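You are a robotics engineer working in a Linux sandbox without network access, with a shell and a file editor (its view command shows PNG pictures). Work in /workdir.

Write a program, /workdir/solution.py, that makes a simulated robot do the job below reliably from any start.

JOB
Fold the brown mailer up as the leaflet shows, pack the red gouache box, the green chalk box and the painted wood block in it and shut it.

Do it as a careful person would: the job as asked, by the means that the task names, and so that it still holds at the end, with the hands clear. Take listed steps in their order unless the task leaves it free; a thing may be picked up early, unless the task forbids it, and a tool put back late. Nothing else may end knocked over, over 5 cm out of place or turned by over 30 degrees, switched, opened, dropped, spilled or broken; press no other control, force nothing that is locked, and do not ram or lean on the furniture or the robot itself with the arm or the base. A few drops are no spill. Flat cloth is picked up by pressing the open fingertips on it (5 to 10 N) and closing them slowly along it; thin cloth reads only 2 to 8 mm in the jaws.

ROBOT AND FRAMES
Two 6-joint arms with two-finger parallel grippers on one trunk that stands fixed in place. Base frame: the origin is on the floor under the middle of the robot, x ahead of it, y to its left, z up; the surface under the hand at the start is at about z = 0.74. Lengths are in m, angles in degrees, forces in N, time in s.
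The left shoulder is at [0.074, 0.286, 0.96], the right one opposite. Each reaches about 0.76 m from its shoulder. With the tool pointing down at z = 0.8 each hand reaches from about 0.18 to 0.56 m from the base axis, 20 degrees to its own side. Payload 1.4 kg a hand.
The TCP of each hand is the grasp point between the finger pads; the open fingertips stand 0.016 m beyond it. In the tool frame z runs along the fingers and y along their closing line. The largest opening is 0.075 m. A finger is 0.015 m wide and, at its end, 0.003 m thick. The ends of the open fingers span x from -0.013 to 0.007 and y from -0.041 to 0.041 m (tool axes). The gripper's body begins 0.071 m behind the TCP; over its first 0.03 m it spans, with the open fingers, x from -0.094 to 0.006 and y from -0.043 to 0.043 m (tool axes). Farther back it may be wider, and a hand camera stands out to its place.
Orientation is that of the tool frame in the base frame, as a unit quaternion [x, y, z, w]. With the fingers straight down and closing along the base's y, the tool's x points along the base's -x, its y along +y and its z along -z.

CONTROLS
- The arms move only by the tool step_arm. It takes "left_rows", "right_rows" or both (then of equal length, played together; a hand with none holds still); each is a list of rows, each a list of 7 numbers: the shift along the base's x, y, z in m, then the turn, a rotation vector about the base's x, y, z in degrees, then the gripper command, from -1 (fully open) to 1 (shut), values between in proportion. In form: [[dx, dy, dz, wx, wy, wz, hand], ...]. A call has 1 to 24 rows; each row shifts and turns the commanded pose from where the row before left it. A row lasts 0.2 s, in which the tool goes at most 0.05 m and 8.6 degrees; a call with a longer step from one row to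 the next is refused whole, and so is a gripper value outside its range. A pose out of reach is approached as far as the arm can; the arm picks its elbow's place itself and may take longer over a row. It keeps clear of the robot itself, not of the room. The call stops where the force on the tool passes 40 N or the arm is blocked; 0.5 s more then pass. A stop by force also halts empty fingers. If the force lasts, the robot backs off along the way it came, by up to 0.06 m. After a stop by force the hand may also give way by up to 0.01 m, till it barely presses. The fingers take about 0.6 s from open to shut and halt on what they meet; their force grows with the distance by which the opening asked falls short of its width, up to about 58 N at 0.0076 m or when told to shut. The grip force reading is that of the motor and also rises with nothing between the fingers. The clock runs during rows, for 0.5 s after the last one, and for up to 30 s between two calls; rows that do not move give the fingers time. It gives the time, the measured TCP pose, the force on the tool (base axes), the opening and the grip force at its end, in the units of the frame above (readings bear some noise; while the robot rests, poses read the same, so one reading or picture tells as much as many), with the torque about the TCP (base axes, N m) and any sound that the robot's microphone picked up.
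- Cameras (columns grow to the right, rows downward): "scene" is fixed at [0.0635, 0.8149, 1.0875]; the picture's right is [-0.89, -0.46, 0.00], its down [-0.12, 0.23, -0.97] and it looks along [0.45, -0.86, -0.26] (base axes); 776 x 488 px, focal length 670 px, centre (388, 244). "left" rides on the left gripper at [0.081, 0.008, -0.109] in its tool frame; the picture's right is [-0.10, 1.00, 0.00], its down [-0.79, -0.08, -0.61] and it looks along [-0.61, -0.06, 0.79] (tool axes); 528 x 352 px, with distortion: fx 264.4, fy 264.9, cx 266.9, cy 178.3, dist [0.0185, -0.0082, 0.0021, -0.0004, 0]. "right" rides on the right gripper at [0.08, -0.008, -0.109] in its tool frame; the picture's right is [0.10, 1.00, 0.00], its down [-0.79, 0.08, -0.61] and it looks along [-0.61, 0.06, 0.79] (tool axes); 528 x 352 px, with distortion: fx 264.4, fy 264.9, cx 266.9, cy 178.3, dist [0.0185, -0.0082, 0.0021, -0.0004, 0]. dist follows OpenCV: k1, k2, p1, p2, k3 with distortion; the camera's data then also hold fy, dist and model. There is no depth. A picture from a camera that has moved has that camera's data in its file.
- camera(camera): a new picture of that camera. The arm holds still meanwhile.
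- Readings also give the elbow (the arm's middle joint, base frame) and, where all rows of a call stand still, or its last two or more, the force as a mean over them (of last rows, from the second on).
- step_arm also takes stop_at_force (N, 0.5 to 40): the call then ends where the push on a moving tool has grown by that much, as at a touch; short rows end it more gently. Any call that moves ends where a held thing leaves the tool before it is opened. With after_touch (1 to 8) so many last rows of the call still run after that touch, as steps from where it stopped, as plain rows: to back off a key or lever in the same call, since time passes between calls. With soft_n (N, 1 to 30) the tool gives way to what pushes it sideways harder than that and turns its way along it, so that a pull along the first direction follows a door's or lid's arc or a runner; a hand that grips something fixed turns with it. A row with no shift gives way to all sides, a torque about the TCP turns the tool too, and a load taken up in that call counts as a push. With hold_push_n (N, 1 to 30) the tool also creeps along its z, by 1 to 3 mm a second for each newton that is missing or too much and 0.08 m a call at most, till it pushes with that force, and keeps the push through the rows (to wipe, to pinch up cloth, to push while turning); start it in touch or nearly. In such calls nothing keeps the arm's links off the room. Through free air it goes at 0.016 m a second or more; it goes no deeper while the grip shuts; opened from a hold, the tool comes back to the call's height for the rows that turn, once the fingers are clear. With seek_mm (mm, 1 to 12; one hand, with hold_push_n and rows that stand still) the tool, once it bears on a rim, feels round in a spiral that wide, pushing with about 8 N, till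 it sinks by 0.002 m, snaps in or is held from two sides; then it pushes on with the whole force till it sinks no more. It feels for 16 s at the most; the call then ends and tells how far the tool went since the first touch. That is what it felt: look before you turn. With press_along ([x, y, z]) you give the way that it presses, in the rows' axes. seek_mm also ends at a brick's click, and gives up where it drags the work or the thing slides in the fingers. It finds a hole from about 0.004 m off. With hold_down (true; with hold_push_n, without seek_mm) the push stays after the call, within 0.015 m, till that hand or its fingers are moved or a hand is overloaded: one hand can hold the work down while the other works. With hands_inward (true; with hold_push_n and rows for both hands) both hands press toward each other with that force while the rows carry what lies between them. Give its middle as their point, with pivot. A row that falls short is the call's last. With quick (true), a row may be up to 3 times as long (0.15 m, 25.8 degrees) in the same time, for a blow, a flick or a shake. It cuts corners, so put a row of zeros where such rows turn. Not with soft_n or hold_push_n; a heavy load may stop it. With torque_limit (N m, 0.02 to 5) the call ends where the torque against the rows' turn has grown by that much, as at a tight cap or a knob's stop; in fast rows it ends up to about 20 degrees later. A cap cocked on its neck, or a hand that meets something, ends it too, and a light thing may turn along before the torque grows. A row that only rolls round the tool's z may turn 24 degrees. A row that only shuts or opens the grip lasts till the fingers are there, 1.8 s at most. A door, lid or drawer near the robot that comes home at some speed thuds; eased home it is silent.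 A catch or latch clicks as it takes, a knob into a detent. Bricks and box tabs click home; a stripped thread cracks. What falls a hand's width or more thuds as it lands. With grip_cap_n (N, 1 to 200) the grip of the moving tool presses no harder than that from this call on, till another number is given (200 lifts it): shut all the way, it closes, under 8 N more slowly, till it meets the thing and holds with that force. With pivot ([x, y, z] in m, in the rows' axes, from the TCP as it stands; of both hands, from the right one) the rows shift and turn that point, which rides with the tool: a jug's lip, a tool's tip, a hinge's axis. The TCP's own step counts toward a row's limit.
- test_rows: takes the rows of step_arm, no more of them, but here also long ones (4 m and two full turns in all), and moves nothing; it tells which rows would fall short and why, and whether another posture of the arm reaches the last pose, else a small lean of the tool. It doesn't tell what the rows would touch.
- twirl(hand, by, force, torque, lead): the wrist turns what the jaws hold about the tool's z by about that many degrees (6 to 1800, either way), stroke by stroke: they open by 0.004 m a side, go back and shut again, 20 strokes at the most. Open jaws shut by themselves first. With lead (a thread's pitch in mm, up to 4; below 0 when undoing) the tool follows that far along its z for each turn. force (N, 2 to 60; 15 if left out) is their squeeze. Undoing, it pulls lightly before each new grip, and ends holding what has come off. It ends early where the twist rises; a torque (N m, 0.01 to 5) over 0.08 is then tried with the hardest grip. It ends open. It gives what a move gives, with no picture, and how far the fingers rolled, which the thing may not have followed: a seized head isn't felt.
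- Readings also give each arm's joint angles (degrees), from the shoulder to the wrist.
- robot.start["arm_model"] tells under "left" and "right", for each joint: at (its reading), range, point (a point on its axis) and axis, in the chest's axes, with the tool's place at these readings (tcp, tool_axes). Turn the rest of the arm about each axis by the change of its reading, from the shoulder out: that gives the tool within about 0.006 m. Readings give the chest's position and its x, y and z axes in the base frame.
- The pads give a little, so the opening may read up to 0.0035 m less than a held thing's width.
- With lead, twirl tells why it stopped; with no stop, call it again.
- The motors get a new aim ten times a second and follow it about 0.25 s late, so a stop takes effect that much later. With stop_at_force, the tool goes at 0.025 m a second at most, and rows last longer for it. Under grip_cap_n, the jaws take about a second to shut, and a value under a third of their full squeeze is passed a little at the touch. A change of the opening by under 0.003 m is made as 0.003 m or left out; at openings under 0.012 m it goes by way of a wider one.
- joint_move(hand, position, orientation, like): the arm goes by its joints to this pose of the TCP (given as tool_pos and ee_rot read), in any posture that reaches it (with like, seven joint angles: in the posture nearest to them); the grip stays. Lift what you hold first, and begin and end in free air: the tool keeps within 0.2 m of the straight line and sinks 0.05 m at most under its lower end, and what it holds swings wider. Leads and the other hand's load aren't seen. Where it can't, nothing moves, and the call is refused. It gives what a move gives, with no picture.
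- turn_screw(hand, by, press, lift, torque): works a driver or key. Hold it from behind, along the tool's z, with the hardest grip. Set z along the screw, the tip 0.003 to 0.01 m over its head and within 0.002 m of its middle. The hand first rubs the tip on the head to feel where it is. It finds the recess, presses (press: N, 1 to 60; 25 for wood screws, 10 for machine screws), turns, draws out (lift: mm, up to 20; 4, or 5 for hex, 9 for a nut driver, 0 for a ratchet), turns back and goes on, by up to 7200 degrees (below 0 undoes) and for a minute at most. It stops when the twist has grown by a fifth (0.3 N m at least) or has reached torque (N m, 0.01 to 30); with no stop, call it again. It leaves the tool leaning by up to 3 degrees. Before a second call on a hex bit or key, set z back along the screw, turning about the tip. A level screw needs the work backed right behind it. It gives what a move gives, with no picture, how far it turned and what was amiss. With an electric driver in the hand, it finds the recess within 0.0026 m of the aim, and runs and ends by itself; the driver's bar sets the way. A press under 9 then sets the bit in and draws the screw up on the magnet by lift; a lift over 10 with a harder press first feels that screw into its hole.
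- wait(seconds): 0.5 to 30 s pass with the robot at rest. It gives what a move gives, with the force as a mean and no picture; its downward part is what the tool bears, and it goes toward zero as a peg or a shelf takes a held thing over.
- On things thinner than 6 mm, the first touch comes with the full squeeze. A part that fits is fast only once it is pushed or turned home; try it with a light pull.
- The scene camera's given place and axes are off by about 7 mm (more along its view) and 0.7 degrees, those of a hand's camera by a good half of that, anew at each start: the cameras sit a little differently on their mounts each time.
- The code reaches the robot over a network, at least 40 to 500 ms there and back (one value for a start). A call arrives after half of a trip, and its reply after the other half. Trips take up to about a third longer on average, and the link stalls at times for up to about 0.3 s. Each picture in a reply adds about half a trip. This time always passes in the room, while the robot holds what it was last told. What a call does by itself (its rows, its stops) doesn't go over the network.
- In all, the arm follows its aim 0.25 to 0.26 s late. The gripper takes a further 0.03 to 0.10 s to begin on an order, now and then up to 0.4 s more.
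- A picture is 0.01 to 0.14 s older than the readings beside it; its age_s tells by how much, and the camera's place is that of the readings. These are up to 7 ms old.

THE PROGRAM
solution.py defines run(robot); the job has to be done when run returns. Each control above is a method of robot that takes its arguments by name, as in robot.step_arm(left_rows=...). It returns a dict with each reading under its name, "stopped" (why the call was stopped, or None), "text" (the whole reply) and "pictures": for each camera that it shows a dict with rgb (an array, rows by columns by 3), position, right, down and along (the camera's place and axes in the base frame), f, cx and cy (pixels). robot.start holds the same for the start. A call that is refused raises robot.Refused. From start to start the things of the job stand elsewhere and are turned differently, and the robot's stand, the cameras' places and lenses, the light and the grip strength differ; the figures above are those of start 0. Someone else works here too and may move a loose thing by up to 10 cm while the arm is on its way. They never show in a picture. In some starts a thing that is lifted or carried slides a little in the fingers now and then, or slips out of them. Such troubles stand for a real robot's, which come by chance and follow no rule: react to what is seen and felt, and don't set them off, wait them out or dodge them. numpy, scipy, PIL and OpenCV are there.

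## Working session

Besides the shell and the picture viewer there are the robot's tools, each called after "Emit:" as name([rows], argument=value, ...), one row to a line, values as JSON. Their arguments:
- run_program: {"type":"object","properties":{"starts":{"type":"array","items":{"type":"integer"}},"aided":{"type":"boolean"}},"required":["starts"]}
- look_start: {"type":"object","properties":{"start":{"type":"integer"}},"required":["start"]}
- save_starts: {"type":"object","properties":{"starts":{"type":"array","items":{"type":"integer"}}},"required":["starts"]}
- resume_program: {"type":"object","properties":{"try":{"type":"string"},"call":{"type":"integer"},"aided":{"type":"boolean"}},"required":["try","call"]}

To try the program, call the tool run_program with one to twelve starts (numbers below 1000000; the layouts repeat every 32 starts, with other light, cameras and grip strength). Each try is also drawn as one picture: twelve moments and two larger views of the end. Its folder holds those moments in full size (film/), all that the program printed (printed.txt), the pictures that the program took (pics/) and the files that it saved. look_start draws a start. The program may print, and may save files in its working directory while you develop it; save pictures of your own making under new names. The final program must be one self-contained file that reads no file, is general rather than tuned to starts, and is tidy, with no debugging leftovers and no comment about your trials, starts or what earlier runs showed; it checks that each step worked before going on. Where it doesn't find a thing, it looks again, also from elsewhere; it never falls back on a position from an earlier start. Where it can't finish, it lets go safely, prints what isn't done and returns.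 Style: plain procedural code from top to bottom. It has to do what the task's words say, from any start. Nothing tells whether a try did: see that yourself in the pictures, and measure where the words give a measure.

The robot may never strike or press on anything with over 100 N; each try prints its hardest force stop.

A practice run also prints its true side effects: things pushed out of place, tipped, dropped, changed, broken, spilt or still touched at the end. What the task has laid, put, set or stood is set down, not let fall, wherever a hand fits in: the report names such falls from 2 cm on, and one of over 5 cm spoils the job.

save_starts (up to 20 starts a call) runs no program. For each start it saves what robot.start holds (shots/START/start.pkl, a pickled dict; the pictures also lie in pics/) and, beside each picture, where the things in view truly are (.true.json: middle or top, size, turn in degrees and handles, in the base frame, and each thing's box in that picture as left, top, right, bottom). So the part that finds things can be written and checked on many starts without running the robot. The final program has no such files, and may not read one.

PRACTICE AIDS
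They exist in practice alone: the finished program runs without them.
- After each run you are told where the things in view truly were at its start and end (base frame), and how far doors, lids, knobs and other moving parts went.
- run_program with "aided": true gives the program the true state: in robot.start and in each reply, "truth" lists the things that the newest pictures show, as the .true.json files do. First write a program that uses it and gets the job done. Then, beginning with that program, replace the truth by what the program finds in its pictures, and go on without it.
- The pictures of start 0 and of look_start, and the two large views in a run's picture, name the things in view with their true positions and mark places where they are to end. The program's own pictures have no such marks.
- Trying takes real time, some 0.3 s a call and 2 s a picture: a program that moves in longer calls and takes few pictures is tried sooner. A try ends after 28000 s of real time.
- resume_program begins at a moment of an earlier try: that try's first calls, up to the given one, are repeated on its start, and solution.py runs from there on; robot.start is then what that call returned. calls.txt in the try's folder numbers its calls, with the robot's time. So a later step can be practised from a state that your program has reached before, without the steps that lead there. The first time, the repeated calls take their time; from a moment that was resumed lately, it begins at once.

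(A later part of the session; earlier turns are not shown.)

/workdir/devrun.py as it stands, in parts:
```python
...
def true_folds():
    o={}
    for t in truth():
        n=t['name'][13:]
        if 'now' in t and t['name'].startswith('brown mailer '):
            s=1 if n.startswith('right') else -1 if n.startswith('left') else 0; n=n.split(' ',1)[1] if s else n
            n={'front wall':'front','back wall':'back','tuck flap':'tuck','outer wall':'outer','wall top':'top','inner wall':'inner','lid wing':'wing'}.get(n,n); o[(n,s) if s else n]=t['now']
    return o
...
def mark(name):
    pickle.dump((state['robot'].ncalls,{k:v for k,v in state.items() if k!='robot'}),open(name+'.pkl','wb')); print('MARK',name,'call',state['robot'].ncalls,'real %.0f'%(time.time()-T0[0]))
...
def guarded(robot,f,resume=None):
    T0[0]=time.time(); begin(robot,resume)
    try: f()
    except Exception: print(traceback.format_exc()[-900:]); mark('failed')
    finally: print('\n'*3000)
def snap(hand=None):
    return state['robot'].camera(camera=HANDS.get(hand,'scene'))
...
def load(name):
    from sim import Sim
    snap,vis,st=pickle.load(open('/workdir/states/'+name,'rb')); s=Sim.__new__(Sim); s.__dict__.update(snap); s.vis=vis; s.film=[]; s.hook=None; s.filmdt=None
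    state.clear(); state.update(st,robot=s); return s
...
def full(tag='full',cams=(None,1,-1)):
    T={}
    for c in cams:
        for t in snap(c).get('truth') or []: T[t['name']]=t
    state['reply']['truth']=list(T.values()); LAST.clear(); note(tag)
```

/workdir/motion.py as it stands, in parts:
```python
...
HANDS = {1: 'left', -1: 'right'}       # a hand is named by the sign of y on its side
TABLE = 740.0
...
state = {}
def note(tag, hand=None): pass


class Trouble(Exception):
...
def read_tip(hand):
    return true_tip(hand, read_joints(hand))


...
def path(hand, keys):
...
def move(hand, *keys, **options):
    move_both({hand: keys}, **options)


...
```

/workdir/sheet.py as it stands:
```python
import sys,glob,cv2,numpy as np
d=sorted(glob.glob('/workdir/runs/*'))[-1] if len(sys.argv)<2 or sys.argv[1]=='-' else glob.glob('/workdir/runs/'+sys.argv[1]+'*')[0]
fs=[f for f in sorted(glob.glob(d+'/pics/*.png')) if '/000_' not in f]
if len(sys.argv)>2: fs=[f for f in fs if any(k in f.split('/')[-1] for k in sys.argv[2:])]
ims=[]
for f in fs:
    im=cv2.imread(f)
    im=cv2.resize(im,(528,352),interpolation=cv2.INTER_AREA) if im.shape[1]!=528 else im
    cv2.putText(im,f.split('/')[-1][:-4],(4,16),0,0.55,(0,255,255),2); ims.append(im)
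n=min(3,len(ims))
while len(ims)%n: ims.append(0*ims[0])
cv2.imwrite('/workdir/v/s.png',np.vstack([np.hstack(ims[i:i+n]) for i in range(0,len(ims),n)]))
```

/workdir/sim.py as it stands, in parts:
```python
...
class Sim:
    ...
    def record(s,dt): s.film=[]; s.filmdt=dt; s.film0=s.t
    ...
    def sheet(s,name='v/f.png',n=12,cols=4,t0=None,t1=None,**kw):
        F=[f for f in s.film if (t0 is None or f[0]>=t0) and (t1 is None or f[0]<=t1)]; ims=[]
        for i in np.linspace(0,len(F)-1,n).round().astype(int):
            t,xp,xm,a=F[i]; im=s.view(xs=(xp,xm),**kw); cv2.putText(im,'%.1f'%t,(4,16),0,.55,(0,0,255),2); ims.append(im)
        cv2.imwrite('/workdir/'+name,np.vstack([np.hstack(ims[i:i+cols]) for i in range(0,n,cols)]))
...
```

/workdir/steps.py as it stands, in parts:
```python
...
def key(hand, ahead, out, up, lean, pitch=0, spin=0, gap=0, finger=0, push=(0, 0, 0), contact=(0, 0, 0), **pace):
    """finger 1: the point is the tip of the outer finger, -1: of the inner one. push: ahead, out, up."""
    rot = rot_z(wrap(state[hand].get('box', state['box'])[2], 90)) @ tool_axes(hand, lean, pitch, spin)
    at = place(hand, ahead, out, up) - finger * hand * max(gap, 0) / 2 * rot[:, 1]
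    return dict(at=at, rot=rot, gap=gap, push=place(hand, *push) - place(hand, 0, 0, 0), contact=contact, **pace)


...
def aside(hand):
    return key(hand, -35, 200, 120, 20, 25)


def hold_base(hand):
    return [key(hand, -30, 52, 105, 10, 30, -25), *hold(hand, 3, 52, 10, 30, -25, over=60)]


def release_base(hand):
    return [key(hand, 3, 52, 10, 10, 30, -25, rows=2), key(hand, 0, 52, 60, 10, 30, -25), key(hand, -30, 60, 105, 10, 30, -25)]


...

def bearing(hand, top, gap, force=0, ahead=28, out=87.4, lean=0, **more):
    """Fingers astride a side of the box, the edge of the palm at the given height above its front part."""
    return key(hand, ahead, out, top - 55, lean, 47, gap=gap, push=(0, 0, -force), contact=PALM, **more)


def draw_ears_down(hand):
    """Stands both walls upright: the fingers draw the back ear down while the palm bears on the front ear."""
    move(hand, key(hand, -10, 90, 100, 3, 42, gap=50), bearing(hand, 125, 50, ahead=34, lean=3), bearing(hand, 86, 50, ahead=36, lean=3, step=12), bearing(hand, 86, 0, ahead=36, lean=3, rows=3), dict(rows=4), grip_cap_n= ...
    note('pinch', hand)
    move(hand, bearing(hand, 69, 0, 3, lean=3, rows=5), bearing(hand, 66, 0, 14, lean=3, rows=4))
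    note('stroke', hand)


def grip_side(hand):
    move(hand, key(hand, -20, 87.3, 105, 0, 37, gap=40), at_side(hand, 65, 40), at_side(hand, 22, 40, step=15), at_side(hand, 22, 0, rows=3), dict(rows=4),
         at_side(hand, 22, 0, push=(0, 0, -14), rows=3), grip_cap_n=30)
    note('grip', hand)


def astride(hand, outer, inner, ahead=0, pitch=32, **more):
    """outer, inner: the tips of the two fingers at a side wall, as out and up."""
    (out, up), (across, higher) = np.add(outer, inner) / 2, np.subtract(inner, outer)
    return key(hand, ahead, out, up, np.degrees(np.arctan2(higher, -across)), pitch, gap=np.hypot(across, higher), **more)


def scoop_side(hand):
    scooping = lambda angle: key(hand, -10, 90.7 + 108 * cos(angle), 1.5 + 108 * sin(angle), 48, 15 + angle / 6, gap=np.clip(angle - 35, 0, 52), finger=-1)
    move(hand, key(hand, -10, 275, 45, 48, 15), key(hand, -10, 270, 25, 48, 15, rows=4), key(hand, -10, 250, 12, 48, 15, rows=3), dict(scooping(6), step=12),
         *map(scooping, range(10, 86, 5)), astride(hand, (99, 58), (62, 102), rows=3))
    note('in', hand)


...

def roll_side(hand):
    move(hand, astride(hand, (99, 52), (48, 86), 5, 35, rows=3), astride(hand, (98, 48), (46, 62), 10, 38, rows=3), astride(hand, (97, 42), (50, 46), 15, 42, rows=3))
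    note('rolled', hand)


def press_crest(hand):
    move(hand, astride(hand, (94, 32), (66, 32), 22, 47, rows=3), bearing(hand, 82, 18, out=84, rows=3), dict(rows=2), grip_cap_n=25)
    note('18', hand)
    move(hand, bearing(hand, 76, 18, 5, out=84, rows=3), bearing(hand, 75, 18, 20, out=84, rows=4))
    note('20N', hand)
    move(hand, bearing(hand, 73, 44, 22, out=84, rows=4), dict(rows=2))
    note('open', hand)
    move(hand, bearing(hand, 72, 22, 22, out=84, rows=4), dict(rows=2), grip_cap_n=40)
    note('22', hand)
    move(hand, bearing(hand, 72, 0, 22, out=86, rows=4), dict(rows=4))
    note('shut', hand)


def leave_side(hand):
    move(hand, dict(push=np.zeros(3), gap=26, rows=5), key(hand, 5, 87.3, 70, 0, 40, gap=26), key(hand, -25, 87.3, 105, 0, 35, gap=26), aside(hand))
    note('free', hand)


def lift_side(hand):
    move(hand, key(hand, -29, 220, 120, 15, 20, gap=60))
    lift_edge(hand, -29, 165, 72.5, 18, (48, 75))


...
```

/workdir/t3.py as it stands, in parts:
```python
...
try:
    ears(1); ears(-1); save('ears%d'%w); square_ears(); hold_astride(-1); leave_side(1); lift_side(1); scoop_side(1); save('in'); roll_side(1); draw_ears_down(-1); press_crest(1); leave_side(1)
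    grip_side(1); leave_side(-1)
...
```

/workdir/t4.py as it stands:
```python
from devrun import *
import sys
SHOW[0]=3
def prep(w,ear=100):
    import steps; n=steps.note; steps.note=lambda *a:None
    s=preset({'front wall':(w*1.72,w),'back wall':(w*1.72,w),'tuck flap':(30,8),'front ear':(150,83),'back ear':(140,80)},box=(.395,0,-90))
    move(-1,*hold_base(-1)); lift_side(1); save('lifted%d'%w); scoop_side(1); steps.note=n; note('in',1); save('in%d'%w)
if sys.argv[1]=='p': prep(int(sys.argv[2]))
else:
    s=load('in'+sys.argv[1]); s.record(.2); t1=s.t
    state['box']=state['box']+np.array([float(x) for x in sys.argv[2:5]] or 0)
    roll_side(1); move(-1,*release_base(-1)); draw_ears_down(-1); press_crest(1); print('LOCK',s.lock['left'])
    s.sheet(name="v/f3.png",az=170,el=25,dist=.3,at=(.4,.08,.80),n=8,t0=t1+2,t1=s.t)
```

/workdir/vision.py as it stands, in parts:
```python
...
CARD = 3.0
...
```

```bash
cd /workdir && python3 - <<'E'
import re
s=open('steps.py').read()
a=s.index('def draw_ears_down'); b=s.index('def grip_side')
s=s[:a]+'''def hold_astride(hand):
    k = lambda up, **more: key(hand, 0, 84, up, 3, 30, gap=50, **more)
    return [key(hand, -25, 87, 105, 3, 32, gap=50), k(65), k(25), k(12, rows=2), k(CARD, step=3), k(CARD, push=(0, 0, -15), rows=3)]


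def draw_ears_down(hand):
    """Stands both walls upright: the fingers draw the back ear down while the palm bears on the front ear."""
    k = lambda up, gap, force=0, ahead=AH[0], **more: key(hand, ahead, 87.4, up, 3, AH[1], gap=gap, push=(0, 0, -force), **more)
    move(hand, dict(push=np.zeros(3), rows=2), k(AH[2], 50, rows=3), k(AH[2], 0, rows=3), dict(rows=4), grip_cap_n=6)
    note('pinch', hand)
    move(hand, k(CARD, 0, 4, step=4), k(CARD, 0, 8, rows=2))
    move(hand, k(CARD, 0, 14, rows=3), grip_cap_n=20)
    note('stroke', hand)

AH = [11, 38, 21]

'''+s[b:]
open('steps.py','w').write(s)
s=open('t4.py').read()
s=s.replace("move(-1,*hold_base(-1))","move(-1,*hold_astride(-1))").replace("move(-1,*release_base(-1)); ","")
open('t4.py','w').write(s)
E
(time python3 t4.py p 74) 2>&1 | cut -c1-220 & (python3 t4.py p 80 | cut -c1-220); wait; (time python3 t4.py 74) 2>&1 | cut -c1-230
```

```text
  3   3 preset F=80 B=80 T=9 rbe=80 rfe=84 lbe=80 lfe=84  {} <>
 13  38 in     l e(-5,0,-2) w1 F(-1,0,0) g58 B=79 lbe=90 lfe=90 lO=90 lt=6 lI=54  {rf-1|rO 32 lf1|table 26 lf1|lI 10} <>
  3   3 preset F=74 B=74 T=9 rbe=80 rfe=84 lbe=80 lfe=84  {} <>
 13  38 in     l e(-5,0,-2) w1 F(-1,0,0) g58 lbe=90 lfe=90 lO=90 lt=5 lI=54  {rf-1|rO 32 lf1|table 19 lf1|lI 13} <>

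real	0m14.481s
user	0m13.949s
sys	0m0.130s
 14  40 rolled l e(-1,-4,2) w1 F(-1,0,1) g47 F=74 B=73 T=9 rbe=80 rfe=84 lbe=91 lfe=91 lO=90 lt=11 lI=118  {rf-1|rO 23 lf1|lO 5} <lbe|lI 3>
 15  44 pinch  r e(-1,2,0) w1 F(0,0,0) g3 rbe=86 rfe=86 box(2,2,0) tilt1 CLEAR39  {rf-1|rO 21 rf-1|rbe 6 rf1|rbe 4} <lbe|lI 5>
 17  47 stroke r e(3,-1,4) w2 F(0,-1,15) g3 F=86 B=80 rbe=89 rfe=89 rO=2 lI=120 tilt2 CLEAR44  {rf1|rfe 7 rf1|rbe 4 rf-1|rfe 11 rf-1|rbe 8 rf-1|base 5 rf-1|rO 8} <lbe|lI 4>
 18  49 18     l e(-5,-1,6) w1 F(-7,2,7) g19 lt=43 lI=124 box(4,1,-1)  {lf-1|lI 13 rf1|rfe 23 rf1|rbe 4 rf-1|rfe 11 rf-1|rbe 12 rf-1|rO 10 lf1|lO 12} <lbe|lO 9 lfe|lO 5 lbe|lt 99 lbe|lI 118>
 19  51 20N    l e(-1,-1,1) w1 F(-10,-2,37) g19 rbe=91 lfe=90 lt=49 lI=121  {lf1|lO 7 lf-1|lI 6 rf1|rfe 16 rf1|rbe 7 rf-1|rfe 4 rf-1|rbe 19 lbody|lt 27} <lbe|lt 49 lbe|lI 60 lbe|lO 4>
 20  53 open   l e(0,-4,2) w1 F(4,0,22) g44 F=84 lt=67 lI=90  {lbody|lt 33 lf1|lO 5 lf-1|lI 3 rf1|rfe 9 rf1|rbe 10 rf-1|rbe 26} <lbe|lO 5 lbe|lt 38 lbe|lI 43>
 21  54 22     l e(0,-3,3) w1 F(5,-1,22) g23 lI=101  {lbody|lt 48 lf-1|lI 3 rf1|rbe 10 rf-1|rbe 26 lf1|lO 13} <lbe|lt 100 lbe|lI 67 lfe|lI 5>
 22  57 shut   l e(2,1,5) w2 F(-12,3,36) g9 lt=64 lI=116 box(5,-1,-2)  {lbody|lt 52 lf1|lO 21 lf-1|lI 45 rf1|rbe 10 rf-1|rbe 25} <lfe|lO 7 lfe|lI 33 lbe|lt 189 lbe|lI 125 lfe|lt 6>
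LOCK False

real	0m11.920s
user	0m11.976s
sys	0m0.099s
```

```bash
cd /workdir && python3 - <<'E'
s=open('steps.py').read()
a=s.index('def roll_side'); b=s.index('def press_crest')
s=s[:a]+'''def tip_side(hand):
    move(hand, astride(hand, (99, 52), (48, 86), 5, 35, rows=3))
    note('level', hand)


def roll_side(hand):
    move(hand, astride(hand, (98, 48), (46, 62), 10, 38, rows=3), astride(hand, (97, 42), (50, 46), 15, 42, rows=3))
    note('rolled', hand)


'''+s[b:]
open('steps.py','w').write(s)
s=open('t4.py').read()
s=s.replace("roll_side(1); draw_ears_down(-1); ","tip_side(1); draw_ears_down(-1); roll_side(1); ")
open('t4.py','w').write(s)
E
(python3 t4.py 74 > /tmp/a) & python3 t4.py 80 > /tmp/b; wait; cat /tmp/a /tmp/b | cut -c1-230
```

```text
 14  39 level  l e(-1,-4,3) w1 F(-1,0,1) g61 F=74 B=73 T=9 rbe=80 rfe=84 lbe=90 lfe=92 lO=90 lt=9 lI=71  {rf-1|rO 23 lf1|lO 4} <>
 15  42 pinch  r e(0,2,0) w1 F(0,0,0) g3 rbe=87 rfe=86 rO=2 lI=76 box(3,1,0) tilt2  {rf-1|rO 19 rf-1|rbe 5 rf1|rbe 4} <>
 17  46 stroke r e(3,-1,4) w2 F(-2,-2,16) g3 F=86 B=80 rbe=89 rfe=89 lO=88 tilt2  {rf1|rfe 7 rf1|rbe 3 rf-1|rfe 10 rf-1|rbe 8 rf-1|rO 8 rf-1|base 5} <>
 18  47 rolled l e(-2,-3,1) w1 F(-1,0,1) g47 lt=11 lI=122 tilt2  {rf1|rfe 7 rf1|rbe 3 rf-1|rfe 11 rf-1|rbe 9 rf-1|rO 9 lf1|lO 5} <>
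 19  50 18     l e(-7,-1,4) w2 F(-7,2,10) g19 rbe=91 lO=90 lt=44 lI=124 box(5,0,-2)  {lf1|lO 12 lf-1|lI 12 rf1|rfe 22 rf1|rbe 5 rf-1|rfe 11 rf-1|rbe 11 rf-1|rO 11} <lbe|lO 9 lbe|lI 113 lbe|lt 102>
 20  52 20N    l e(-3,-2,1) w1 F(2,-4,22) g19 lfe=90 lt=49 lI=121  {lf1|lO 6 lf-1|lI 6 rf1|rfe 15 rf1|rbe 6 rf-1|rfe 4 rf-1|rbe 17 lbody|lt 33} <lbe|lt 51 lbe|lI 62 lbe|lO 5>
 21  53 open   l e(-2,-4,1) w2 F(-7,1,27) g44 lbe=92 lt=65 lI=93  {lbody|lt 34 lf1|lO 5 lf-1|lI 3 rf1|rfe 11 rf1|rbe 8 rf-1|rfe 3 rf-1|rbe 22} <lbe|lO 6 lbe|lt 39 lbe|lI 45>
 22  55 22     l e(-1,-3,3) w1 F(-13,0,40) g23 F=84 lbe=89 lt=68 lI=100  {lbody|lt 37 rf1|rfe 4 rf1|rbe 9 rf-1|rbe 25 lf-1|lI 3 lf1|lO 8} <lbe|lt 67 lbe|lI 60>
 23  57 shut   l e(0,0,4) w2 F(-12,10,39) g9 lt=63 lI=117 box(6,-1,-2)  {lbody|lt 56 lf1|lO 20 lf-1|lI 45 rf1|rbe 10 rf-1|rbe 25} <lfe|lO 7 lfe|lI 34 lbe|lt 180 lbe|lI 90 lbe|lO 6>
LOCK False
 14  39 level  l e(-1,-4,3) w1 F(-1,0,1) g61 F=80 B=79 T=9 rbe=80 rfe=84 lbe=90 lfe=90 lO=90 lt=9 lI=72  {rf-1|rO 25 lf1|lO 6} <>
 15  42 pinch  r e(0,1,0) w1 F(0,0,0) g3 rbe=89 rfe=88 rO=2 lO=87 lI=78 box(3,0,-1) tilt2  {rf-1|rO 20 rf-1|rbe 4 rf-1|rfe 3 rf1|rbe 3} <>
 17  46 stroke r e(2,0,4) w2 F(-2,-1,16) g3 F=92 B=88 tilt2  {rf1|rfe 8 rf1|rbe 3 rf-1|rfe 9 rf-1|rbe 7 rf-1|base 6 rf-1|rO 8} <>
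 18  47 rolled l e(-1,-4,1) w1 F(-1,0,1) g47 lI=122 tilt2  {rf1|rfe 8 rf1|rbe 4 rf-1|rfe 11 rf-1|rbe 8 rf-1|rO 8 lf1|lO 5} <>
 19  50 18     l e(-6,-2,0) w1 F(-3,0,3) g18 lO=90 lt=37 lI=132 tilt1  {lf-1|lI 8 rf1|rfe 10 rf1|rbe 5 rf-1|rfe 11 rf-1|rbe 8 rf-1|rO 11 lf1|lO 11} <lfe|lO 6 lbe|lO 15 lbe|lI 19 lfe|lI 10>
 20  52 20N    l e(-4,0,0) w1 F(0,-1,21) g19 lt=52 lI=118  {lf1|lO 5 rf1|rfe 17 rf1|rbe 4 rf-1|rfe 10 rf-1|rbe 8 rf-1|rO 7 lbody|lt 25} <lfe|lO 5 lfe|lI 5 lbe|lO 7 lbe|lI 7>
 21  53 open   l e(-3,-3,-2) w2 F(0,0,28) g44 lt=91 lI=76 box(4,0,-1)  {lbody|lt 25 lf1|lO 6 rf1|rfe 14 rf1|rbe 5 rf-1|rfe 4 rf-1|rbe 13 rf-1|rO 7} <lbe|lI 3>
 22  55 22     l e(-2,-2,0) w1 F(-9,0,28) g22 rO=0  {lbody|lt 37 rf1|rfe 10 rf1|rbe 5 rf-1|rfe 5 rf-1|rbe 14 rf-1|rO 9 lf1|lO 16} <>
 23  57 shut   l e(-1,2,0) w1 F(-9,1,34) g10 lI=90  {lbody|lt 43 lf1|lO 21 lf-1|lI 25 rf1|rfe 7 rf1|rbe 6 rf-1|rfe 7 rf-1|rbe 16 rf-1|rO 11} <lfe|lI 10 lbe|lI 10>
LOCK True
```

```bash
cd /workdir && cat > t7.py <<'E'
from devrun import *
import steps,sys,itertools,multiprocessing as mp
def one(a):
    w,ah,err=a; steps.note=motion.note=lambda *a:None; s=load('in%d'%w); steps.AH[:]=ah
    state['box']=state['box']+np.array(err)
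    try:
        tip_side(1); draw_ears_down(-1); A=s.ang(); roll_side(1); press_crest(1)
    except Trouble as e: return str(a)+str(e)
    B=s.ang(); return '%s F%.0f B%.0f -> t%.0f %s'%(a,A['front wall'],A['back wall'],B['left wall top'],s.lock['left'])
if __name__=='__main__':
    jobs=eval(sys.argv[1])
    with mp.Pool(2) as p:
        for r in p.imap(one,jobs): print(r,flush=True)
E
python3 t7.py "[(74,ah,(dx,0,0)) for ah in [(11,38,33),(16,40,33),(20,42,33)] for dx in (-5,0,5)]+[(80,ah,(dx,0,0)) for ah in [(11,38,33),(16,40,33)] for dx in (-5,0,5)]"
```

```text
(74, (11, 38, 33), (-5, 0, 0)) F92 B73 -> t25 False
(74, (11, 38, 33), (0, 0, 0)) F76 B84 -> t58 False
(74, (11, 38, 33), (5, 0, 0)) F90 B67 -> t19 False
(74, (16, 40, 33), (-5, 0, 0)) F83 B80 -> t58 False
(74, (16, 40, 33), (0, 0, 0)) F81 B87 -> t88 True
(74, (16, 40, 33), (5, 0, 0)) F89 B69 -> t21 False
(74, (20, 42, 33), (-5, 0, 0)) F84 B87 -> t91 True
(74, (20, 42, 33), (0, 0, 0)) F80 B85 -> t86 True
(74, (20, 42, 33), (5, 0, 0)) F88 B69 -> t18 False
(80, (11, 38, 33), (-5, 0, 0)) F83 B78 -> t40 False
(80, (11, 38, 33), (0, 0, 0)) F83 B92 -> t91 True
(80, (11, 38, 33), (5, 0, 0)) F92 B92 -> t91 True
(80, (16, 40, 33), (-5, 0, 0)) F87 B92 -> t90 True
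(80, (16, 40, 33), (0, 0, 0)) F90 B92 -> t91 True
(80, (16, 40, 33), (5, 0, 0)) F92 B75 -> t36 False
```

```bash
cd /workdir && cat > t8.py <<'E'
from devrun import *
import steps
SHOW[0]=1
s=load('in74'); steps.AH[:]=(16,40,33); state['box']=state['box']+[5,0,0]; s.record(.2); t1=s.t
tip_side(1); draw_ears_down(-1)
s.sheet(name="v/f3.png",az=250,el=15,dist=.33,at=(.4,-.08,.79),n=8,t0=t1+.6,t1=s.t)
E
python3 t8.py | cut -c1-250
```

```text
 14  39 level  l e(-2,-4,3) w1 F(-1,0,1) g61 F=74 B=73 T=9 rbe=80 rfe=84 lbe=90 lfe=92 lO=90 lt=9 lI=71 box(-4,0,1)  {lf-1|lI 2 rf-1|rO 21 lf1|lO 4} <lfe|lO 1 lbe|lO 1 lbe|lt 1>
 15  42 pinch  r e(0,2,0) w1 F(0,0,0) g3 rbe=88 lO=88 lI=77 box(-1,1,-1) tilt1  {lf-1|lI 1 rf-1|rO 20 rf-1|rbe 5 rf1|rbe 6} <>
 17  46 stroke r e(17,1,19) w5 F(-2,0,23) g3 F=89 B=69 lI=75 box(2,2,-3)  {lf-1|lI 1 rf1|rbe 6 rf-1|rbe 9 rf-1|rfe 12} <>
```

View /workdir/v/f3.png

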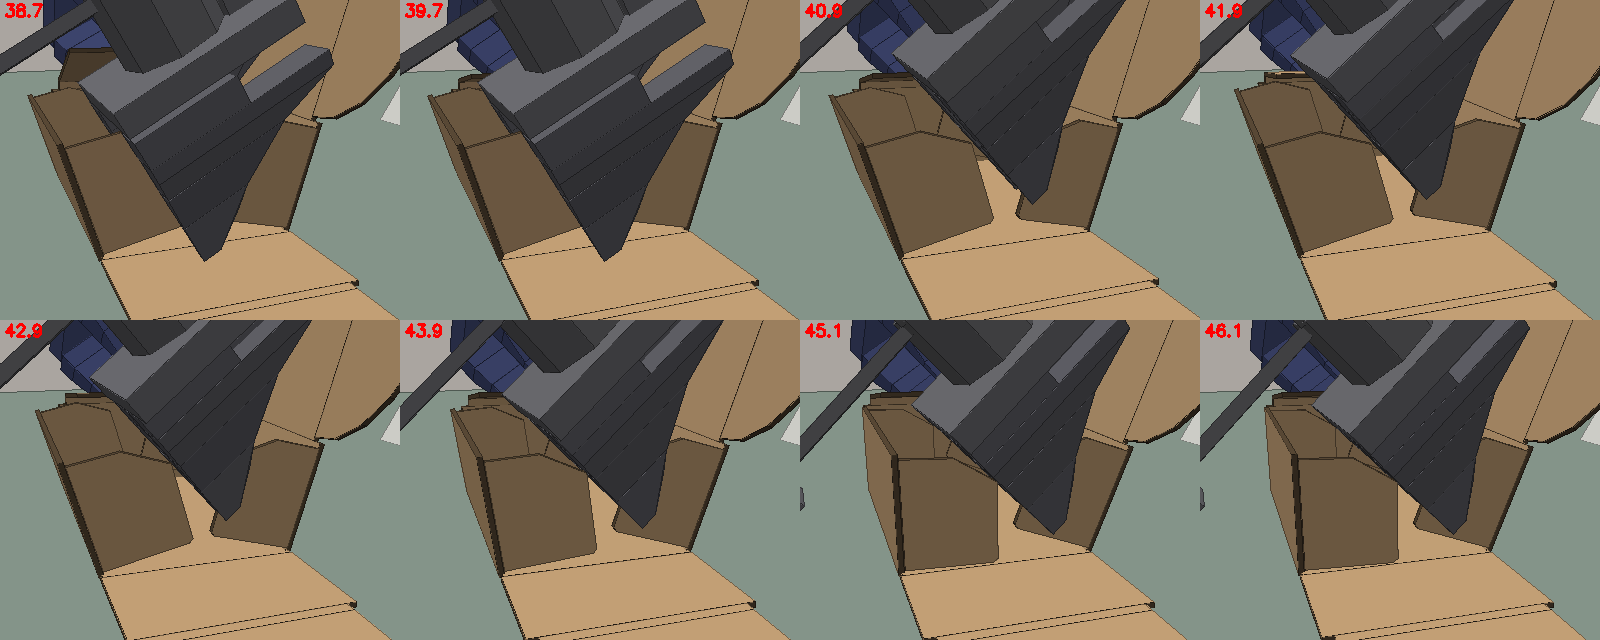

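```bash
cd /workdir && python3 t7.py "[(80,ah,(dx,0,0)) for ah in [(10,38,20),(13,44,22)] for dx in (-5,0,5)]+[(74,ah,(dx,0,0)) for ah in [(13,44,24)] for dx in (-4,0,4)]"
```

```text
(80, (10, 38, 20), (-5, 0, 0)) F90 B88 -> t91 True
(80, (10, 38, 20), (0, 0, 0)) F91 B87 -> t91 True
(80, (10, 38, 20), (5, 0, 0)) F91 B87 -> t91 True
(80, (13, 44, 22), (-5, 0, 0)) F85 B86 -> t89 True
(80, (13, 44, 22), (0, 0, 0)) F89 B85 -> t90 True
(80, (13, 44, 22), (5, 0, 0)) F88 B85 -> t91 True
(74, (13, 44, 24), (-4, 0, 0)) F77 B77 -> t27 False
(74, (13, 44, 24), (0, 0, 0)) F84 B79 -> t58 False
(74, (13, 44, 24), (4, 0, 0)) F77 B79 -> t44 False
```

```bash
cd /workdir && sed -i 's/^AH = \[11, 38, 21\]/AH = [9, 38, 21]/' steps.py && cat > solution.py <<'E'
import sys; sys.path.insert(0,'/workdir')
from devrun import *
def tell():
    T=true_folds(); print('     ',' '.join('%s=%.0f'%(k if isinstance(k,str) else k[0][:3]+'%+d'%k[1],v) for k,v in T.items() if 'wing' not in k),'tips up',[round(read_tip(h)[0][2]-TABLE) for h in HANDS]); return T
def need(ok,what):
    if not ok: raise Trouble(what)
def go():
    move(1,aside(1)); move(-1,aside(-1))
    move(-1,*hold_astride(-1)); lift_side(1); mark('lifted')
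    scoop_side(1); need(true_folds().get(('outer',-1),90)>60,'scoop'); tip_side(1); draw_ears_down(-1); snap(-1); tell(); roll_side(1); mark('rolled'); press_crest(1); tell(); snap(); leave_side(1); full(); mark('left'); T=tell()
    need(T.get(('top',-1),0)>70,'no latch')
    leave_side(-1); full(); grip_side(1); lift_side(-1); scoop_side(-1); need(true_folds().get(('outer',1),90)>60,'scoop'); tip_side(-1); roll_side(-1); tell(); press_crest(-1); tell(); leave_side(-1); leave_side(1); full(); mark('sides')
def run(robot): guarded(robot,go,('034_start15','ears'))
E
```

```text
(no output)
```

Emit:
resume_program(try="runs/034_start15", call=151, aided=true)

```text
start 15: the program ran to its end; ended at 393 s after 28 calls; force stops 0; side effects: order box right front ear is still touched; order box right back ear is still touched; picture: runs/043_start15/film.png
truly, at the start (base frame, m): brown mailer middle [0.4, -0.052, 0.741], turned -86.0 degrees; red gouache box middle [0.382, -0.353, 0.748], turned -162.0 degrees; brown mailer inside top [0.404, -0.051, 0.743], turned -86.0 degrees; green chalk box middle [0.55, -0.374, 0.748], turned -155.0 degrees; painted wood block middle [0.47, 0.342, 0.748], turned 14.0 degrees; brown mailer left front ear middle [0.303, 0.055, 0.741], turned to -0.0 degrees (shut 90.0, open 0.0); brown mailer left outer wall middle [0.391, 0.074, 0.741], turned to -0.0 degrees (shut 90.0, open 0.0); brown mailer left wall top middle [0.389, 0.111, 0.741], turned to 0.0 degrees (shut 90.0, open 0.0); brown mailer left inner wall middle [0.386, 0.149, 0.741], turned to 0.0 degrees (shut 90.0, open 0.0); brown mailer front wall middle [0.309, -0.058, 0.741], turned to 0.0 degrees (shut 90.0, open 0.0); brown mailer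 left back ear middle [0.482, 0.067, 0.741], turned to 0.0 degrees (shut 90.0, open 0.0); brown mailer right front ear middle [0.318, -0.17, 0.741], turned to -0.0 degrees (shut 90.0, open 0.0); brown mailer back wall middle [0.491, -0.045, 0.741], turned to -0.0 degrees (shut 90.0, open 0.0); brown mailer right outer wall middle [0.408, -0.177, 0.741], turned to -0.0 degrees (shut 90.0, open 0.0); brown mailer left lid wing middle [0.573, 0.065, 0.741], turned to 0.0 degrees (shut 90.0, open 0.0); brown mailer right wall top middle [0.411, -0.215, 0.741], turned to 0.0 degrees (shut 90.0, open 0.0)
truly, at the end (base frame, m): brown mailer middle [0.407, -0.014, 0.742], turned -93.0 degrees; red gouache box middle [0.382, -0.353, 0.748], turned -162.0 degrees; brown mailer inside top [0.411, -0.014, 0.743], turned -93.0 degrees; green chalk box middle [0.55, -0.374, 0.748], turned -155.0 degrees; painted wood block middle [0.47, 0.342, 0.748], turned 14.0 degrees; brown mailer right front ear middle [0.366, -0.093, 0.778], turned to 104.4 degrees (shut 90.0, open 0.0); brown mailer right back ear middle [0.438, -0.096, 0.776], turned to 105.9 degrees (shut 90.0, open 0.0); brown mailer right outer wall middle [0.401, -0.139, 0.742], turned to 0.2 degrees (shut 90.0, open 0.0); brown mailer right wall top middle [0.4, -0.177, 0.742], turned to 0.1 degrees (shut 90.0, open 0.0); brown mailer front wall middle [0.346, -0.011, 0.775], turned to 81.2 degrees (shut 90.0, open 0.0); brown mailer back wall middle [0.466, -0.017, 0.776], turned to 86.8 degrees (shut 90.0, open 0.0); brown mailer left wall top middle [0.413, 0.12, 0.799], turned to 37.2 degrees (shut 90.0, open 0.0); brown mailer right lid wing middle [0.465, -0.122, 0.865], turned to 1.4 degrees (shut 90.0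, open 0.0); brown mailer right inner wall middle [0.398, -0.214, 0.742], turned to 0.1 degrees (shut 90.0, open 0.0); brown mailer left inner wall middle [0.412, 0.088, 0.815], turned to 70.6 degrees (shut 90.0, open 0.0); brown mailer lid middle [0.47, -0.017, 0.866], turned to 0.3 degrees (shut 90.0, open 0.0)
truly, parts that move: brown mailer left front ear turns from 90 (shut) to 0 (open) degrees: -0 at the start, -0 to 90.7 on the way, 90 at the end; brown mailer left outer wall turns from 90 (shut) to 0 (open) degrees: -0 at the start, -0.1 to 90.4 on the way, 51 at the end; brown mailer left wall top turns from 90 (shut) to 0 (open) degrees: 0 at the start, -0.1 to 68.3 on the way, 37.2 at the end; brown mailer left inner wall turns from 90 (shut) to 0 (open) degrees: 0 at the start, -0.1 to 126.8 on the way, 70.6 at the end; brown mailer front wall turns from 90 (shut) to 0 (open) degrees: 0 at the start, 0 to 81.2 on the way, 81.2 at the end; brown mailer left back ear turns from 90 (shut) to 0 (open) degrees: 0 at the start, 0 to 90.8 on the way, 89.5 at the end; brown mailer right front ear turns from 90 (shut) to 0 (open) degrees: -0 at the start, -0 to 104.8 on the way, 104.4 at the end; brown mailer back wall turns from 90 (shut) to 0 (open) degrees: -0 at the start, -0 to 87.1 on the way, 86.8 at the end
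```

```bash
cd /workdir && ./last 230
```

```text
/workdir/runs/043_start15
157 343 top    l e(-3,-1,-4) w1 F(0,5,1) g60 rfe=84 lI=31 rbe=80 lt=16 lfe=85 F=76 B=80 lbe=82 box(-1,-4,0)
160 354 top    l e(-1,-7,-7) w2 F(0,4,1) g60 lI=64 lO=2
161 356 set    l e(-1,1,-1) w1 F(3,-1,-1) g60 lI=30 lt=3 lO=0
MARK lifted call 161 real 94
163 365 in     l e(-2,-1,-2) w1 F(-1,1,3) g59 lt=10 lI=50 lO=88 lfe=89 lbe=89
164 367 level  l e(1,-4,3) w2 F(-1,1,-1) g62 lt=14 lI=64 lO=90
165 373 pinch  r e(-1,3,-1) w2 F(1,-1,1) g2 rfe=86 rbe=87
167 376 stroke r e(2,-4,6) w3 F(-3,-1,23) g3 lI=66 rfe=100 rbe=100 F=80 box(4,-6,2)
      top-1=13 inn-1=66 fro+1=100 bac+1=100 out-1=89 out+1=0 fro-1=89 bac-1=89 top+1=0 front=80 tips up [73, 9]
169 378 rolled l e(2,-5,2) w1 F(-1,1,1) g47 lI=112 B=87
MARK rolled call 169 real 186
170 380 18     l e(5,-5,8) w2 F(-3,1,5) g19 lI=127 lt=37 lbe=91 rfe=104 rbe=106 box(11,-10,-2)
171 382 20N    l e(3,-2,2) w2 F(-3,0,24) g18 lI=122 lt=46
172 384 open   l e(0,-10,0) w2 F(-2,-3,26) g44 lI=97 lO=88 lt=48
173 387 22     l e(1,0,-1) w2 F(-3,1,27) g21 lI=100 lO=90 lt=67 lfe=91
174 389 shut   l e(2,2,2) w2 F(-4,4,27) g9 lI=112
      inn-1=112 out-1=90 bac-1=90 fro+1=105 top-1=68 fro-1=90 bac+1=106 out+1=0 top+1=0 front=81 back=87 tips up [19, 8]
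176 392 free   l e(3,4,0) w2 F(3,0,-1) g0 lt=37 lI=71
179 392 full   rfe=104 rbe=106 F=81 B=87 lt=37 lI=71 lO=51 box(10,-10,-2)
MARK left call 179 real 267
      fro+1=104 bac+1=106 out+1=0 top+1=0 front=81 back=87 top-1=37 inn+1=0 inn-1=71 lid=0 out-1=51 tips up [120, 8]
Traceback (most recent call last):
  File "/workdir/devrun.py", line 78, in guarded
    try: f()
         ~^^
  File "solution.py", line 11, in go
    need(T.get(('top',-1),0)>70,'no latch')
    ~~~~^^^^^^^^^^^^^^^^^^^^^^^^^^^^^^^^^^^
  File "solution.py", line 6, in need
    if not ok: raise Trouble(what)
               ^^^^^^^^^^^^^^^^^^^
motion.Trouble: no latch
MARK failed call 179 real 267
```

```bash
cd /workdir && ls runs/043_start15/pics | tail -8; python3 sheet.py 043_start15 >/dev/null; python3 -c "
import cv2,glob
f=sorted(glob.glob('/workdir/runs/043_start15/pics/*.png'))[-5:]
print(f)
ims=[cv2.imread(x) for x in f]
a=cv2.resize(ims[0],(792,528)); s=ims[1][120:420,200:650]; b=cv2.resize(s,(792,528)); c=cv2.resize(ims[3],(792,528)); d=cv2.resize(ims[4],(792,528))
import numpy as np
cv2.imwrite('v/s.png',np.vstack([np.hstack([a,b]),np.hstack([c,d])]))"
```

```text
213_scene.json
213_scene.png
215_scene.json
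215_scene.png
216_left.json
216_left.png
217_right.json
217_right.png
['/workdir/runs/043_start15/pics/205_right.png', '/workdir/runs/043_start15/pics/213_scene.png', '/workdir/runs/043_start15/pics/215_scene.png', '/workdir/runs/043_start15/pics/216_left.png', '/workdir/runs/043_start15/pics/217_right.png']
```

View /workdir/v/s.png

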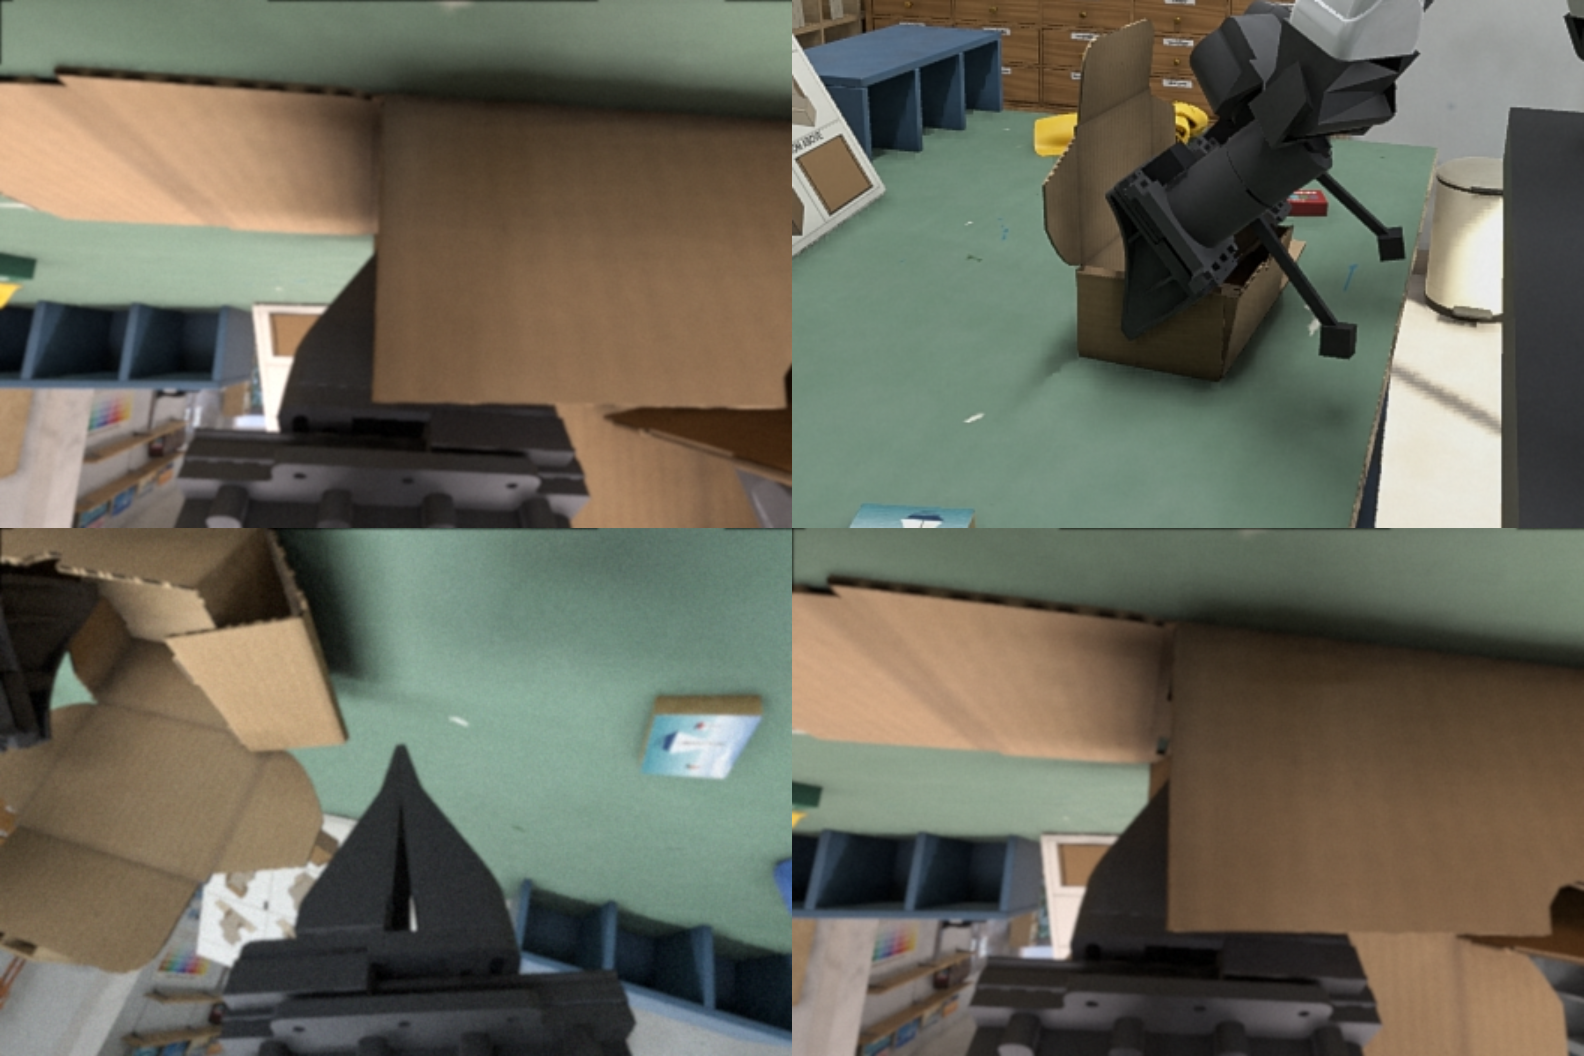

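```bash
cd /workdir
python3 - <<'E'
s=open('steps.py').read()
a=s.index('def bearing'); b=s.index('def hold_astride')
s=s[:a]+'''def bearing(hand, ahead, top, gap, pitch=47, force=0, drag=0, out=87.4, **more):
    """Fingers astride a side of the box; ahead and top are the place of the palm's edge."""
    return key(hand, ahead + 87 * sin(pitch) + 6 * cos(pitch), out, top - 87 * cos(pitch) + 6 * sin(pitch), 0, pitch,
               gap=gap, push=(drag, 0, -force), contact=PALM, **more)


'''+s[b:]
a=s.index('def draw_ears_down'); b=s.index('def grip_side')
s=s[:a]+'''def draw_ears_down(hand):
    """Stands both walls upright: the palm drags the front ear along, then the fingers draw the back ear down."""
    move(hand, dict(push=np.zeros(3), rows=2), bearing(hand, AH[0], 84, 50, 42), bearing(hand, AH[0], 80, 50, AH[2]), bearing(hand, AH[0], 72, 50, AH[2], step=3), bearing(hand, AH[0], 72, 50, AH[2], 4, rows=2))
    note('land', hand)
    move(hand, bearing(hand, AH[1], 68, 50, AH[2], 6, 2, step=4))
    note('drag', hand)
    move(hand, bearing(hand, AH[1], 68, 0, AH[2], 8, rows=3), dict(rows=4), grip_cap_n=8)
    note('pinch', hand)
    move(hand, bearing(hand, AH[1], 68, 0, AH[3], 14, rows=5))
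    note('stroke', hand)

AH = [-58, -38, 51, 43]

'''+s[b:]
a=s.index('def roll_side'); b=s.index('def leave_side')
s=s[:a]+'''def roll_side(hand):
    move(hand, astride(hand, (99, 48), (46, 62), 15, 40, rows=3), astride(hand, (98, 42), (50, 46), 26, 46, rows=3))
    note('rolled', hand)


def press_crest(hand):
    crest = lambda top, gap, force=0, out=84, **more: bearing(hand, -40, top, gap, 47, force, out=out, **more)
    move(hand, astride(hand, (94, 32), (66, 32), 28, 47, rows=3), crest(82, 18, rows=3), dict(rows=2), grip_cap_n=25)
    note('18', hand)
    move(hand, crest(76, 18, 5, rows=3), crest(75, 18, 20, rows=4))
    note('20N', hand)
    move(hand, crest(73, 44, 22, rows=4), dict(rows=2))
    note('open', hand)
    move(hand, crest(72, 22, 22, rows=4), dict(rows=2), grip_cap_n=40)
    note('22', hand)
    move(hand, crest(72, 0, 22, 86, rows=4), dict(rows=4))
    note('shut', hand)


'''+s[b:]
open('steps.py','w').write(s)
E
(python3 t4.py 74 > /tmp/a) & python3 t4.py 80 > /tmp/b; wait; cat /tmp/a /tmp/b | cut -c1-230
```

```text
 14  39 level  l e(-1,-4,3) w1 F(-1,0,1) g61 F=74 B=73 T=9 rbe=80 rfe=84 lbe=90 lfe=92 lO=90 lt=9 lI=71  {rf-1|rO 23 lf1|lO 4} <>
 15  42 land   r e(-4,3,-5) w1 F(0,0,2) g50 box(1,0,0)  {rf-1|rO 19 rbody|rfe 5} <>
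 16  44 drag   r e(-1,2,-2) w0 F(-2,0,5) g50 F=92  {rbody|rfe 6} <>
 17  46 pinch  r e(0,0,-2) w1 F(-3,3,9) g3 rbe=90 rfe=90  {rbody|rfe 7 rf-1|rfe 3 rf1|rbe 7} <rfe|rO 5>
 18  48 stroke r e(5,-1,2) w2 F(-2,0,13) g3 F=86 B=76  {rbody|rfe 4 rf1|rbe 5 rf-1|rbe 4} <>
 19  50 rolled l e(-3,-4,-1) w1 F(-1,0,0) g48 lI=120  {rbody|rfe 4 rf-1|rbe 4 lf1|lO 6} <>
 20  52 18     l e(-1,-7,13) w2 F(-11,1,14) g30 lt=19 lI=129 box(4,1,-1)  {lf-1|lI 18 rbody|rfe 6 rf-1|rbe 4 lf1|lO 25} <lbe|lO 10 lbe|lI 159 lbe|lt 81>
 21  54 20N    l e(2,-3,12) w2 F(-10,3,29) g21 lt=37 lI=127 box(5,0,-2)  {lf1|lO 10 lf-1|lI 21 rbody|rfe 14 rf1|rbe 5 rf-1|rbe 4} <lbe|lt 190 lbe|lI 253>
 22  56 open   l e(3,-11,7) w3 F(4,-2,22) g44 lI=112  {lf1|lO 8 lf-1|lI 20 rbody|rfe 19 rf1|rbe 3 rf-1|rbe 4 lbody|lt 27} <lbe|lt 191 lbe|lI 251>
 23  57 22     l e(4,-6,7) w2 F(4,-4,23) g25 F=88 rfe=89 lfe=90 lt=39 lI=123  {lbody|lt 52 lbody|lI 3 lf-1|lI 16 rbody|rfe 15 rf-1|rbe 4 lf1|lO 22} <lbe|lO 8 lbe|lt 158 lbe|lI 225>
 24  60 shut   l e(5,-2,7) w3 F(1,13,14) g10 lt=54 box(5,-3,-2)  {lbody|lt 44 lf1|lO 23 lf-1|lI 45 rbody|rfe 13 rf1|rbe 3 rf-1|rbe 4} <lfe|lI 116 lbe|lO 6 lbe|lt 390 lbe|lI 302 lfe|lO 27>
LOCK False
 14  39 level  l e(-1,-4,3) w1 F(-1,0,1) g61 F=80 B=79 T=9 rbe=80 rfe=84 lbe=90 lfe=90 lO=90 lt=9 lI=72  {rf-1|rO 25 lf1|lO 6} <>
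 15  42 land   r e(-4,3,-6) w1 F(0,0,2) g50 box(1,0,0)  {rf-1|rO 20 rbody|rfe 5} <>
 16  44 drag   r e(-2,2,-2) w1 F(-2,0,6) g50 F=92  {rbody|rfe 6} <>
 17  46 pinch  r e(-1,0,-2) w1 F(-2,1,7) g3 rbe=90 rfe=90  {rbody|rfe 9 rf-1|rbe 5 rf-1|rfe 4 rf1|rbe 8} <rfe|rO 6>
 18  48 stroke r e(3,-1,1) w2 F(-1,-1,10) g3 F=90 B=82  {rbody|rfe 6 rf1|rbe 6 rf-1|rbe 4} <>
 19  50 rolled l e(-3,-3,-1) w1 F(-1,0,1) g48 lO=87 lI=121 box(2,1,0)  {rf-1|rbe 4 rbody|rfe 4 lf1|lO 7} <>
 20  52 18     l e(2,0,4) w1 F(-2,0,3) g18 lO=90 lt=39 lI=129  {lf1|lO 9 lf-1|lI 7 rbody|rfe 6 rf-1|rbe 4} <lfe|lO 10 lbe|lO 21 lbe|lI 45>
 21  54 20N    l e(3,-1,3) w1 F(5,-2,17) g19 B=83 lt=41  {lf-1|lI 3 rbody|rfe 7 rf1|rbe 4 rf-1|rbe 5 lbody|lt 23} <lfe|lO 5 lbe|lO 12 lbe|lI 19>
 22  56 open   l e(3,-4,0) w1 F(-5,-3,21) g44 lt=90 lI=71  {lbody|lt 25 rbody|rfe 10 rf1|rbe 4 rf-1|rbe 6} <lbe|lO 4 lbe|lI 12 lbe|lt 15>
 23  57 22     l e(4,-2,1) w1 F(-7,0,26) g22 lI=78  {lbody|lt 29 rbody|rfe 13 rf1|rbe 4 rf-1|rbe 7 lf1|lO 11} <lbe|lO 4 lbe|lt 14 lbe|lI 8>
 24  60 shut   l e(4,2,1) w1 F(-4,0,26) g9 lI=90  {lbody|lt 34 lf1|lO 22 lf-1|lI 25 rbody|rfe 14 rf1|rbe 4 rf-1|rbe 6} <lbe|lO 4 lbe|lt 4 lbe|lI 10 lfe|lI 9>
LOCK True
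```

```bash
cd /workdir && python3 - <<'E'
s=open('steps.py').read()
s=s.replace("gap=gap, push=(drag, 0, -force), contact=PALM, **more)","gap=gap, push=(drag, 0, -force), contact=share * PALM, **more)").replace("drag=0, out=87.4, **more):","drag=0, out=87.4, share=1, **more):")
s=s.replace("dict(rows=4), grip_cap_n=8)\n    note('pinch', hand)\n    move(hand, bearing(hand, AH[1], 68, 0, AH[3], 14, rows=5))","dict(rows=4), grip_cap_n=AH[4])\n    note('pinch', hand)\n    move(hand, bearing(hand, AH[1], 68, 0, AH[3], 16, share=AH[5], rows=6), dict(rows=2))")
s=s.replace("AH = [-58, -38, 51, 43]","AH = [-61, -44, 53, 41, 4, .6]")
open('steps.py','w').write(s)
E
python3 t4.py 74 | cut -c1-200 | head -6;  python3 t7.py "[(w,ah,(dx,0,0)) for w in (74,80) for ah in [(-61,-44,53,41,4,.6),(-61,-44,55,39,6,.5)] for dx in (-5,0,5)]"
```

```text
 14  39 level  l e(-1,-4,3) w1 F(-1,0,1) g61 F=74 B=73 T=9 rbe=80 rfe=84 lbe=90 lfe=92 lO=90 lt=9 lI=71  {rf-1|rO 23 lf1|lO 4} <>
 15  42 land   r e(-4,3,-6) w1 F(0,0,2) g50 box(1,0,0)  {rf-1|rO 19 rbody|rfe 5} <>
 16  44 drag   r e(0,3,-1) w1 F(-2,1,5) g50 F=92  {rbody|rfe 6} <>
 17  46 pinch  r e(0,0,-2) w1 F(-3,2,11) g3 rbe=89 rfe=90  {rbody|rfe 8 rf1|rbe 5} <>
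 18  48 stroke r e(2,-1,1) w1 F(-2,1,17) g3 F=86 B=80  {rbody|rfe 4 rf1|rbe 4 rf-1|rbe 5 rf1|base 3} <>
 19  50 rolled l e(-3,-4,0) w1 F(-1,-1,0) g48 lO=88 lI=121  {rf-1|rO 3 lf1|lO 7} <>
(74, (-61, -44, 53, 41, 4, 0.6), (-5, 0, 0)) F87 B85 -> t91 True
(74, (-61, -44, 53, 41, 4, 0.6), (0, 0, 0)) F86 B80 -> t67 False
(74, (-61, -44, 53, 41, 4, 0.6), (5, 0, 0)) F87 B79 -> t61 False
(74, (-61, -44, 55, 39, 6, 0.5), (-5, 0, 0)) F83 B83 -> t87 True
(74, (-61, -44, 55, 39, 6, 0.5), (0, 0, 0)) F83 B83 -> t85 True
(74, (-61, -44, 55, 39, 6, 0.5), (5, 0, 0)) F83 B80 -> t65 False
(80, (-61, -44, 53, 41, 4, 0.6), (-5, 0, 0)) F88 B87 -> t91 True
(80, (-61, -44, 53, 41, 4, 0.6), (0, 0, 0)) F89 B87 -> t91 True
(80, (-61, -44, 53, 41, 4, 0.6), (5, 0, 0)) F89 B85 -> t91 True
(80, (-61, -44, 55, 39, 6, 0.5), (-5, 0, 0)) F88 B88 -> t91 True
(80, (-61, -44, 55, 39, 6, 0.5), (0, 0, 0)) F88 B88 -> t91 True
(80, (-61, -44, 55, 39, 6, 0.5), (5, 0, 0)) F86 B87 -> t91 True
```

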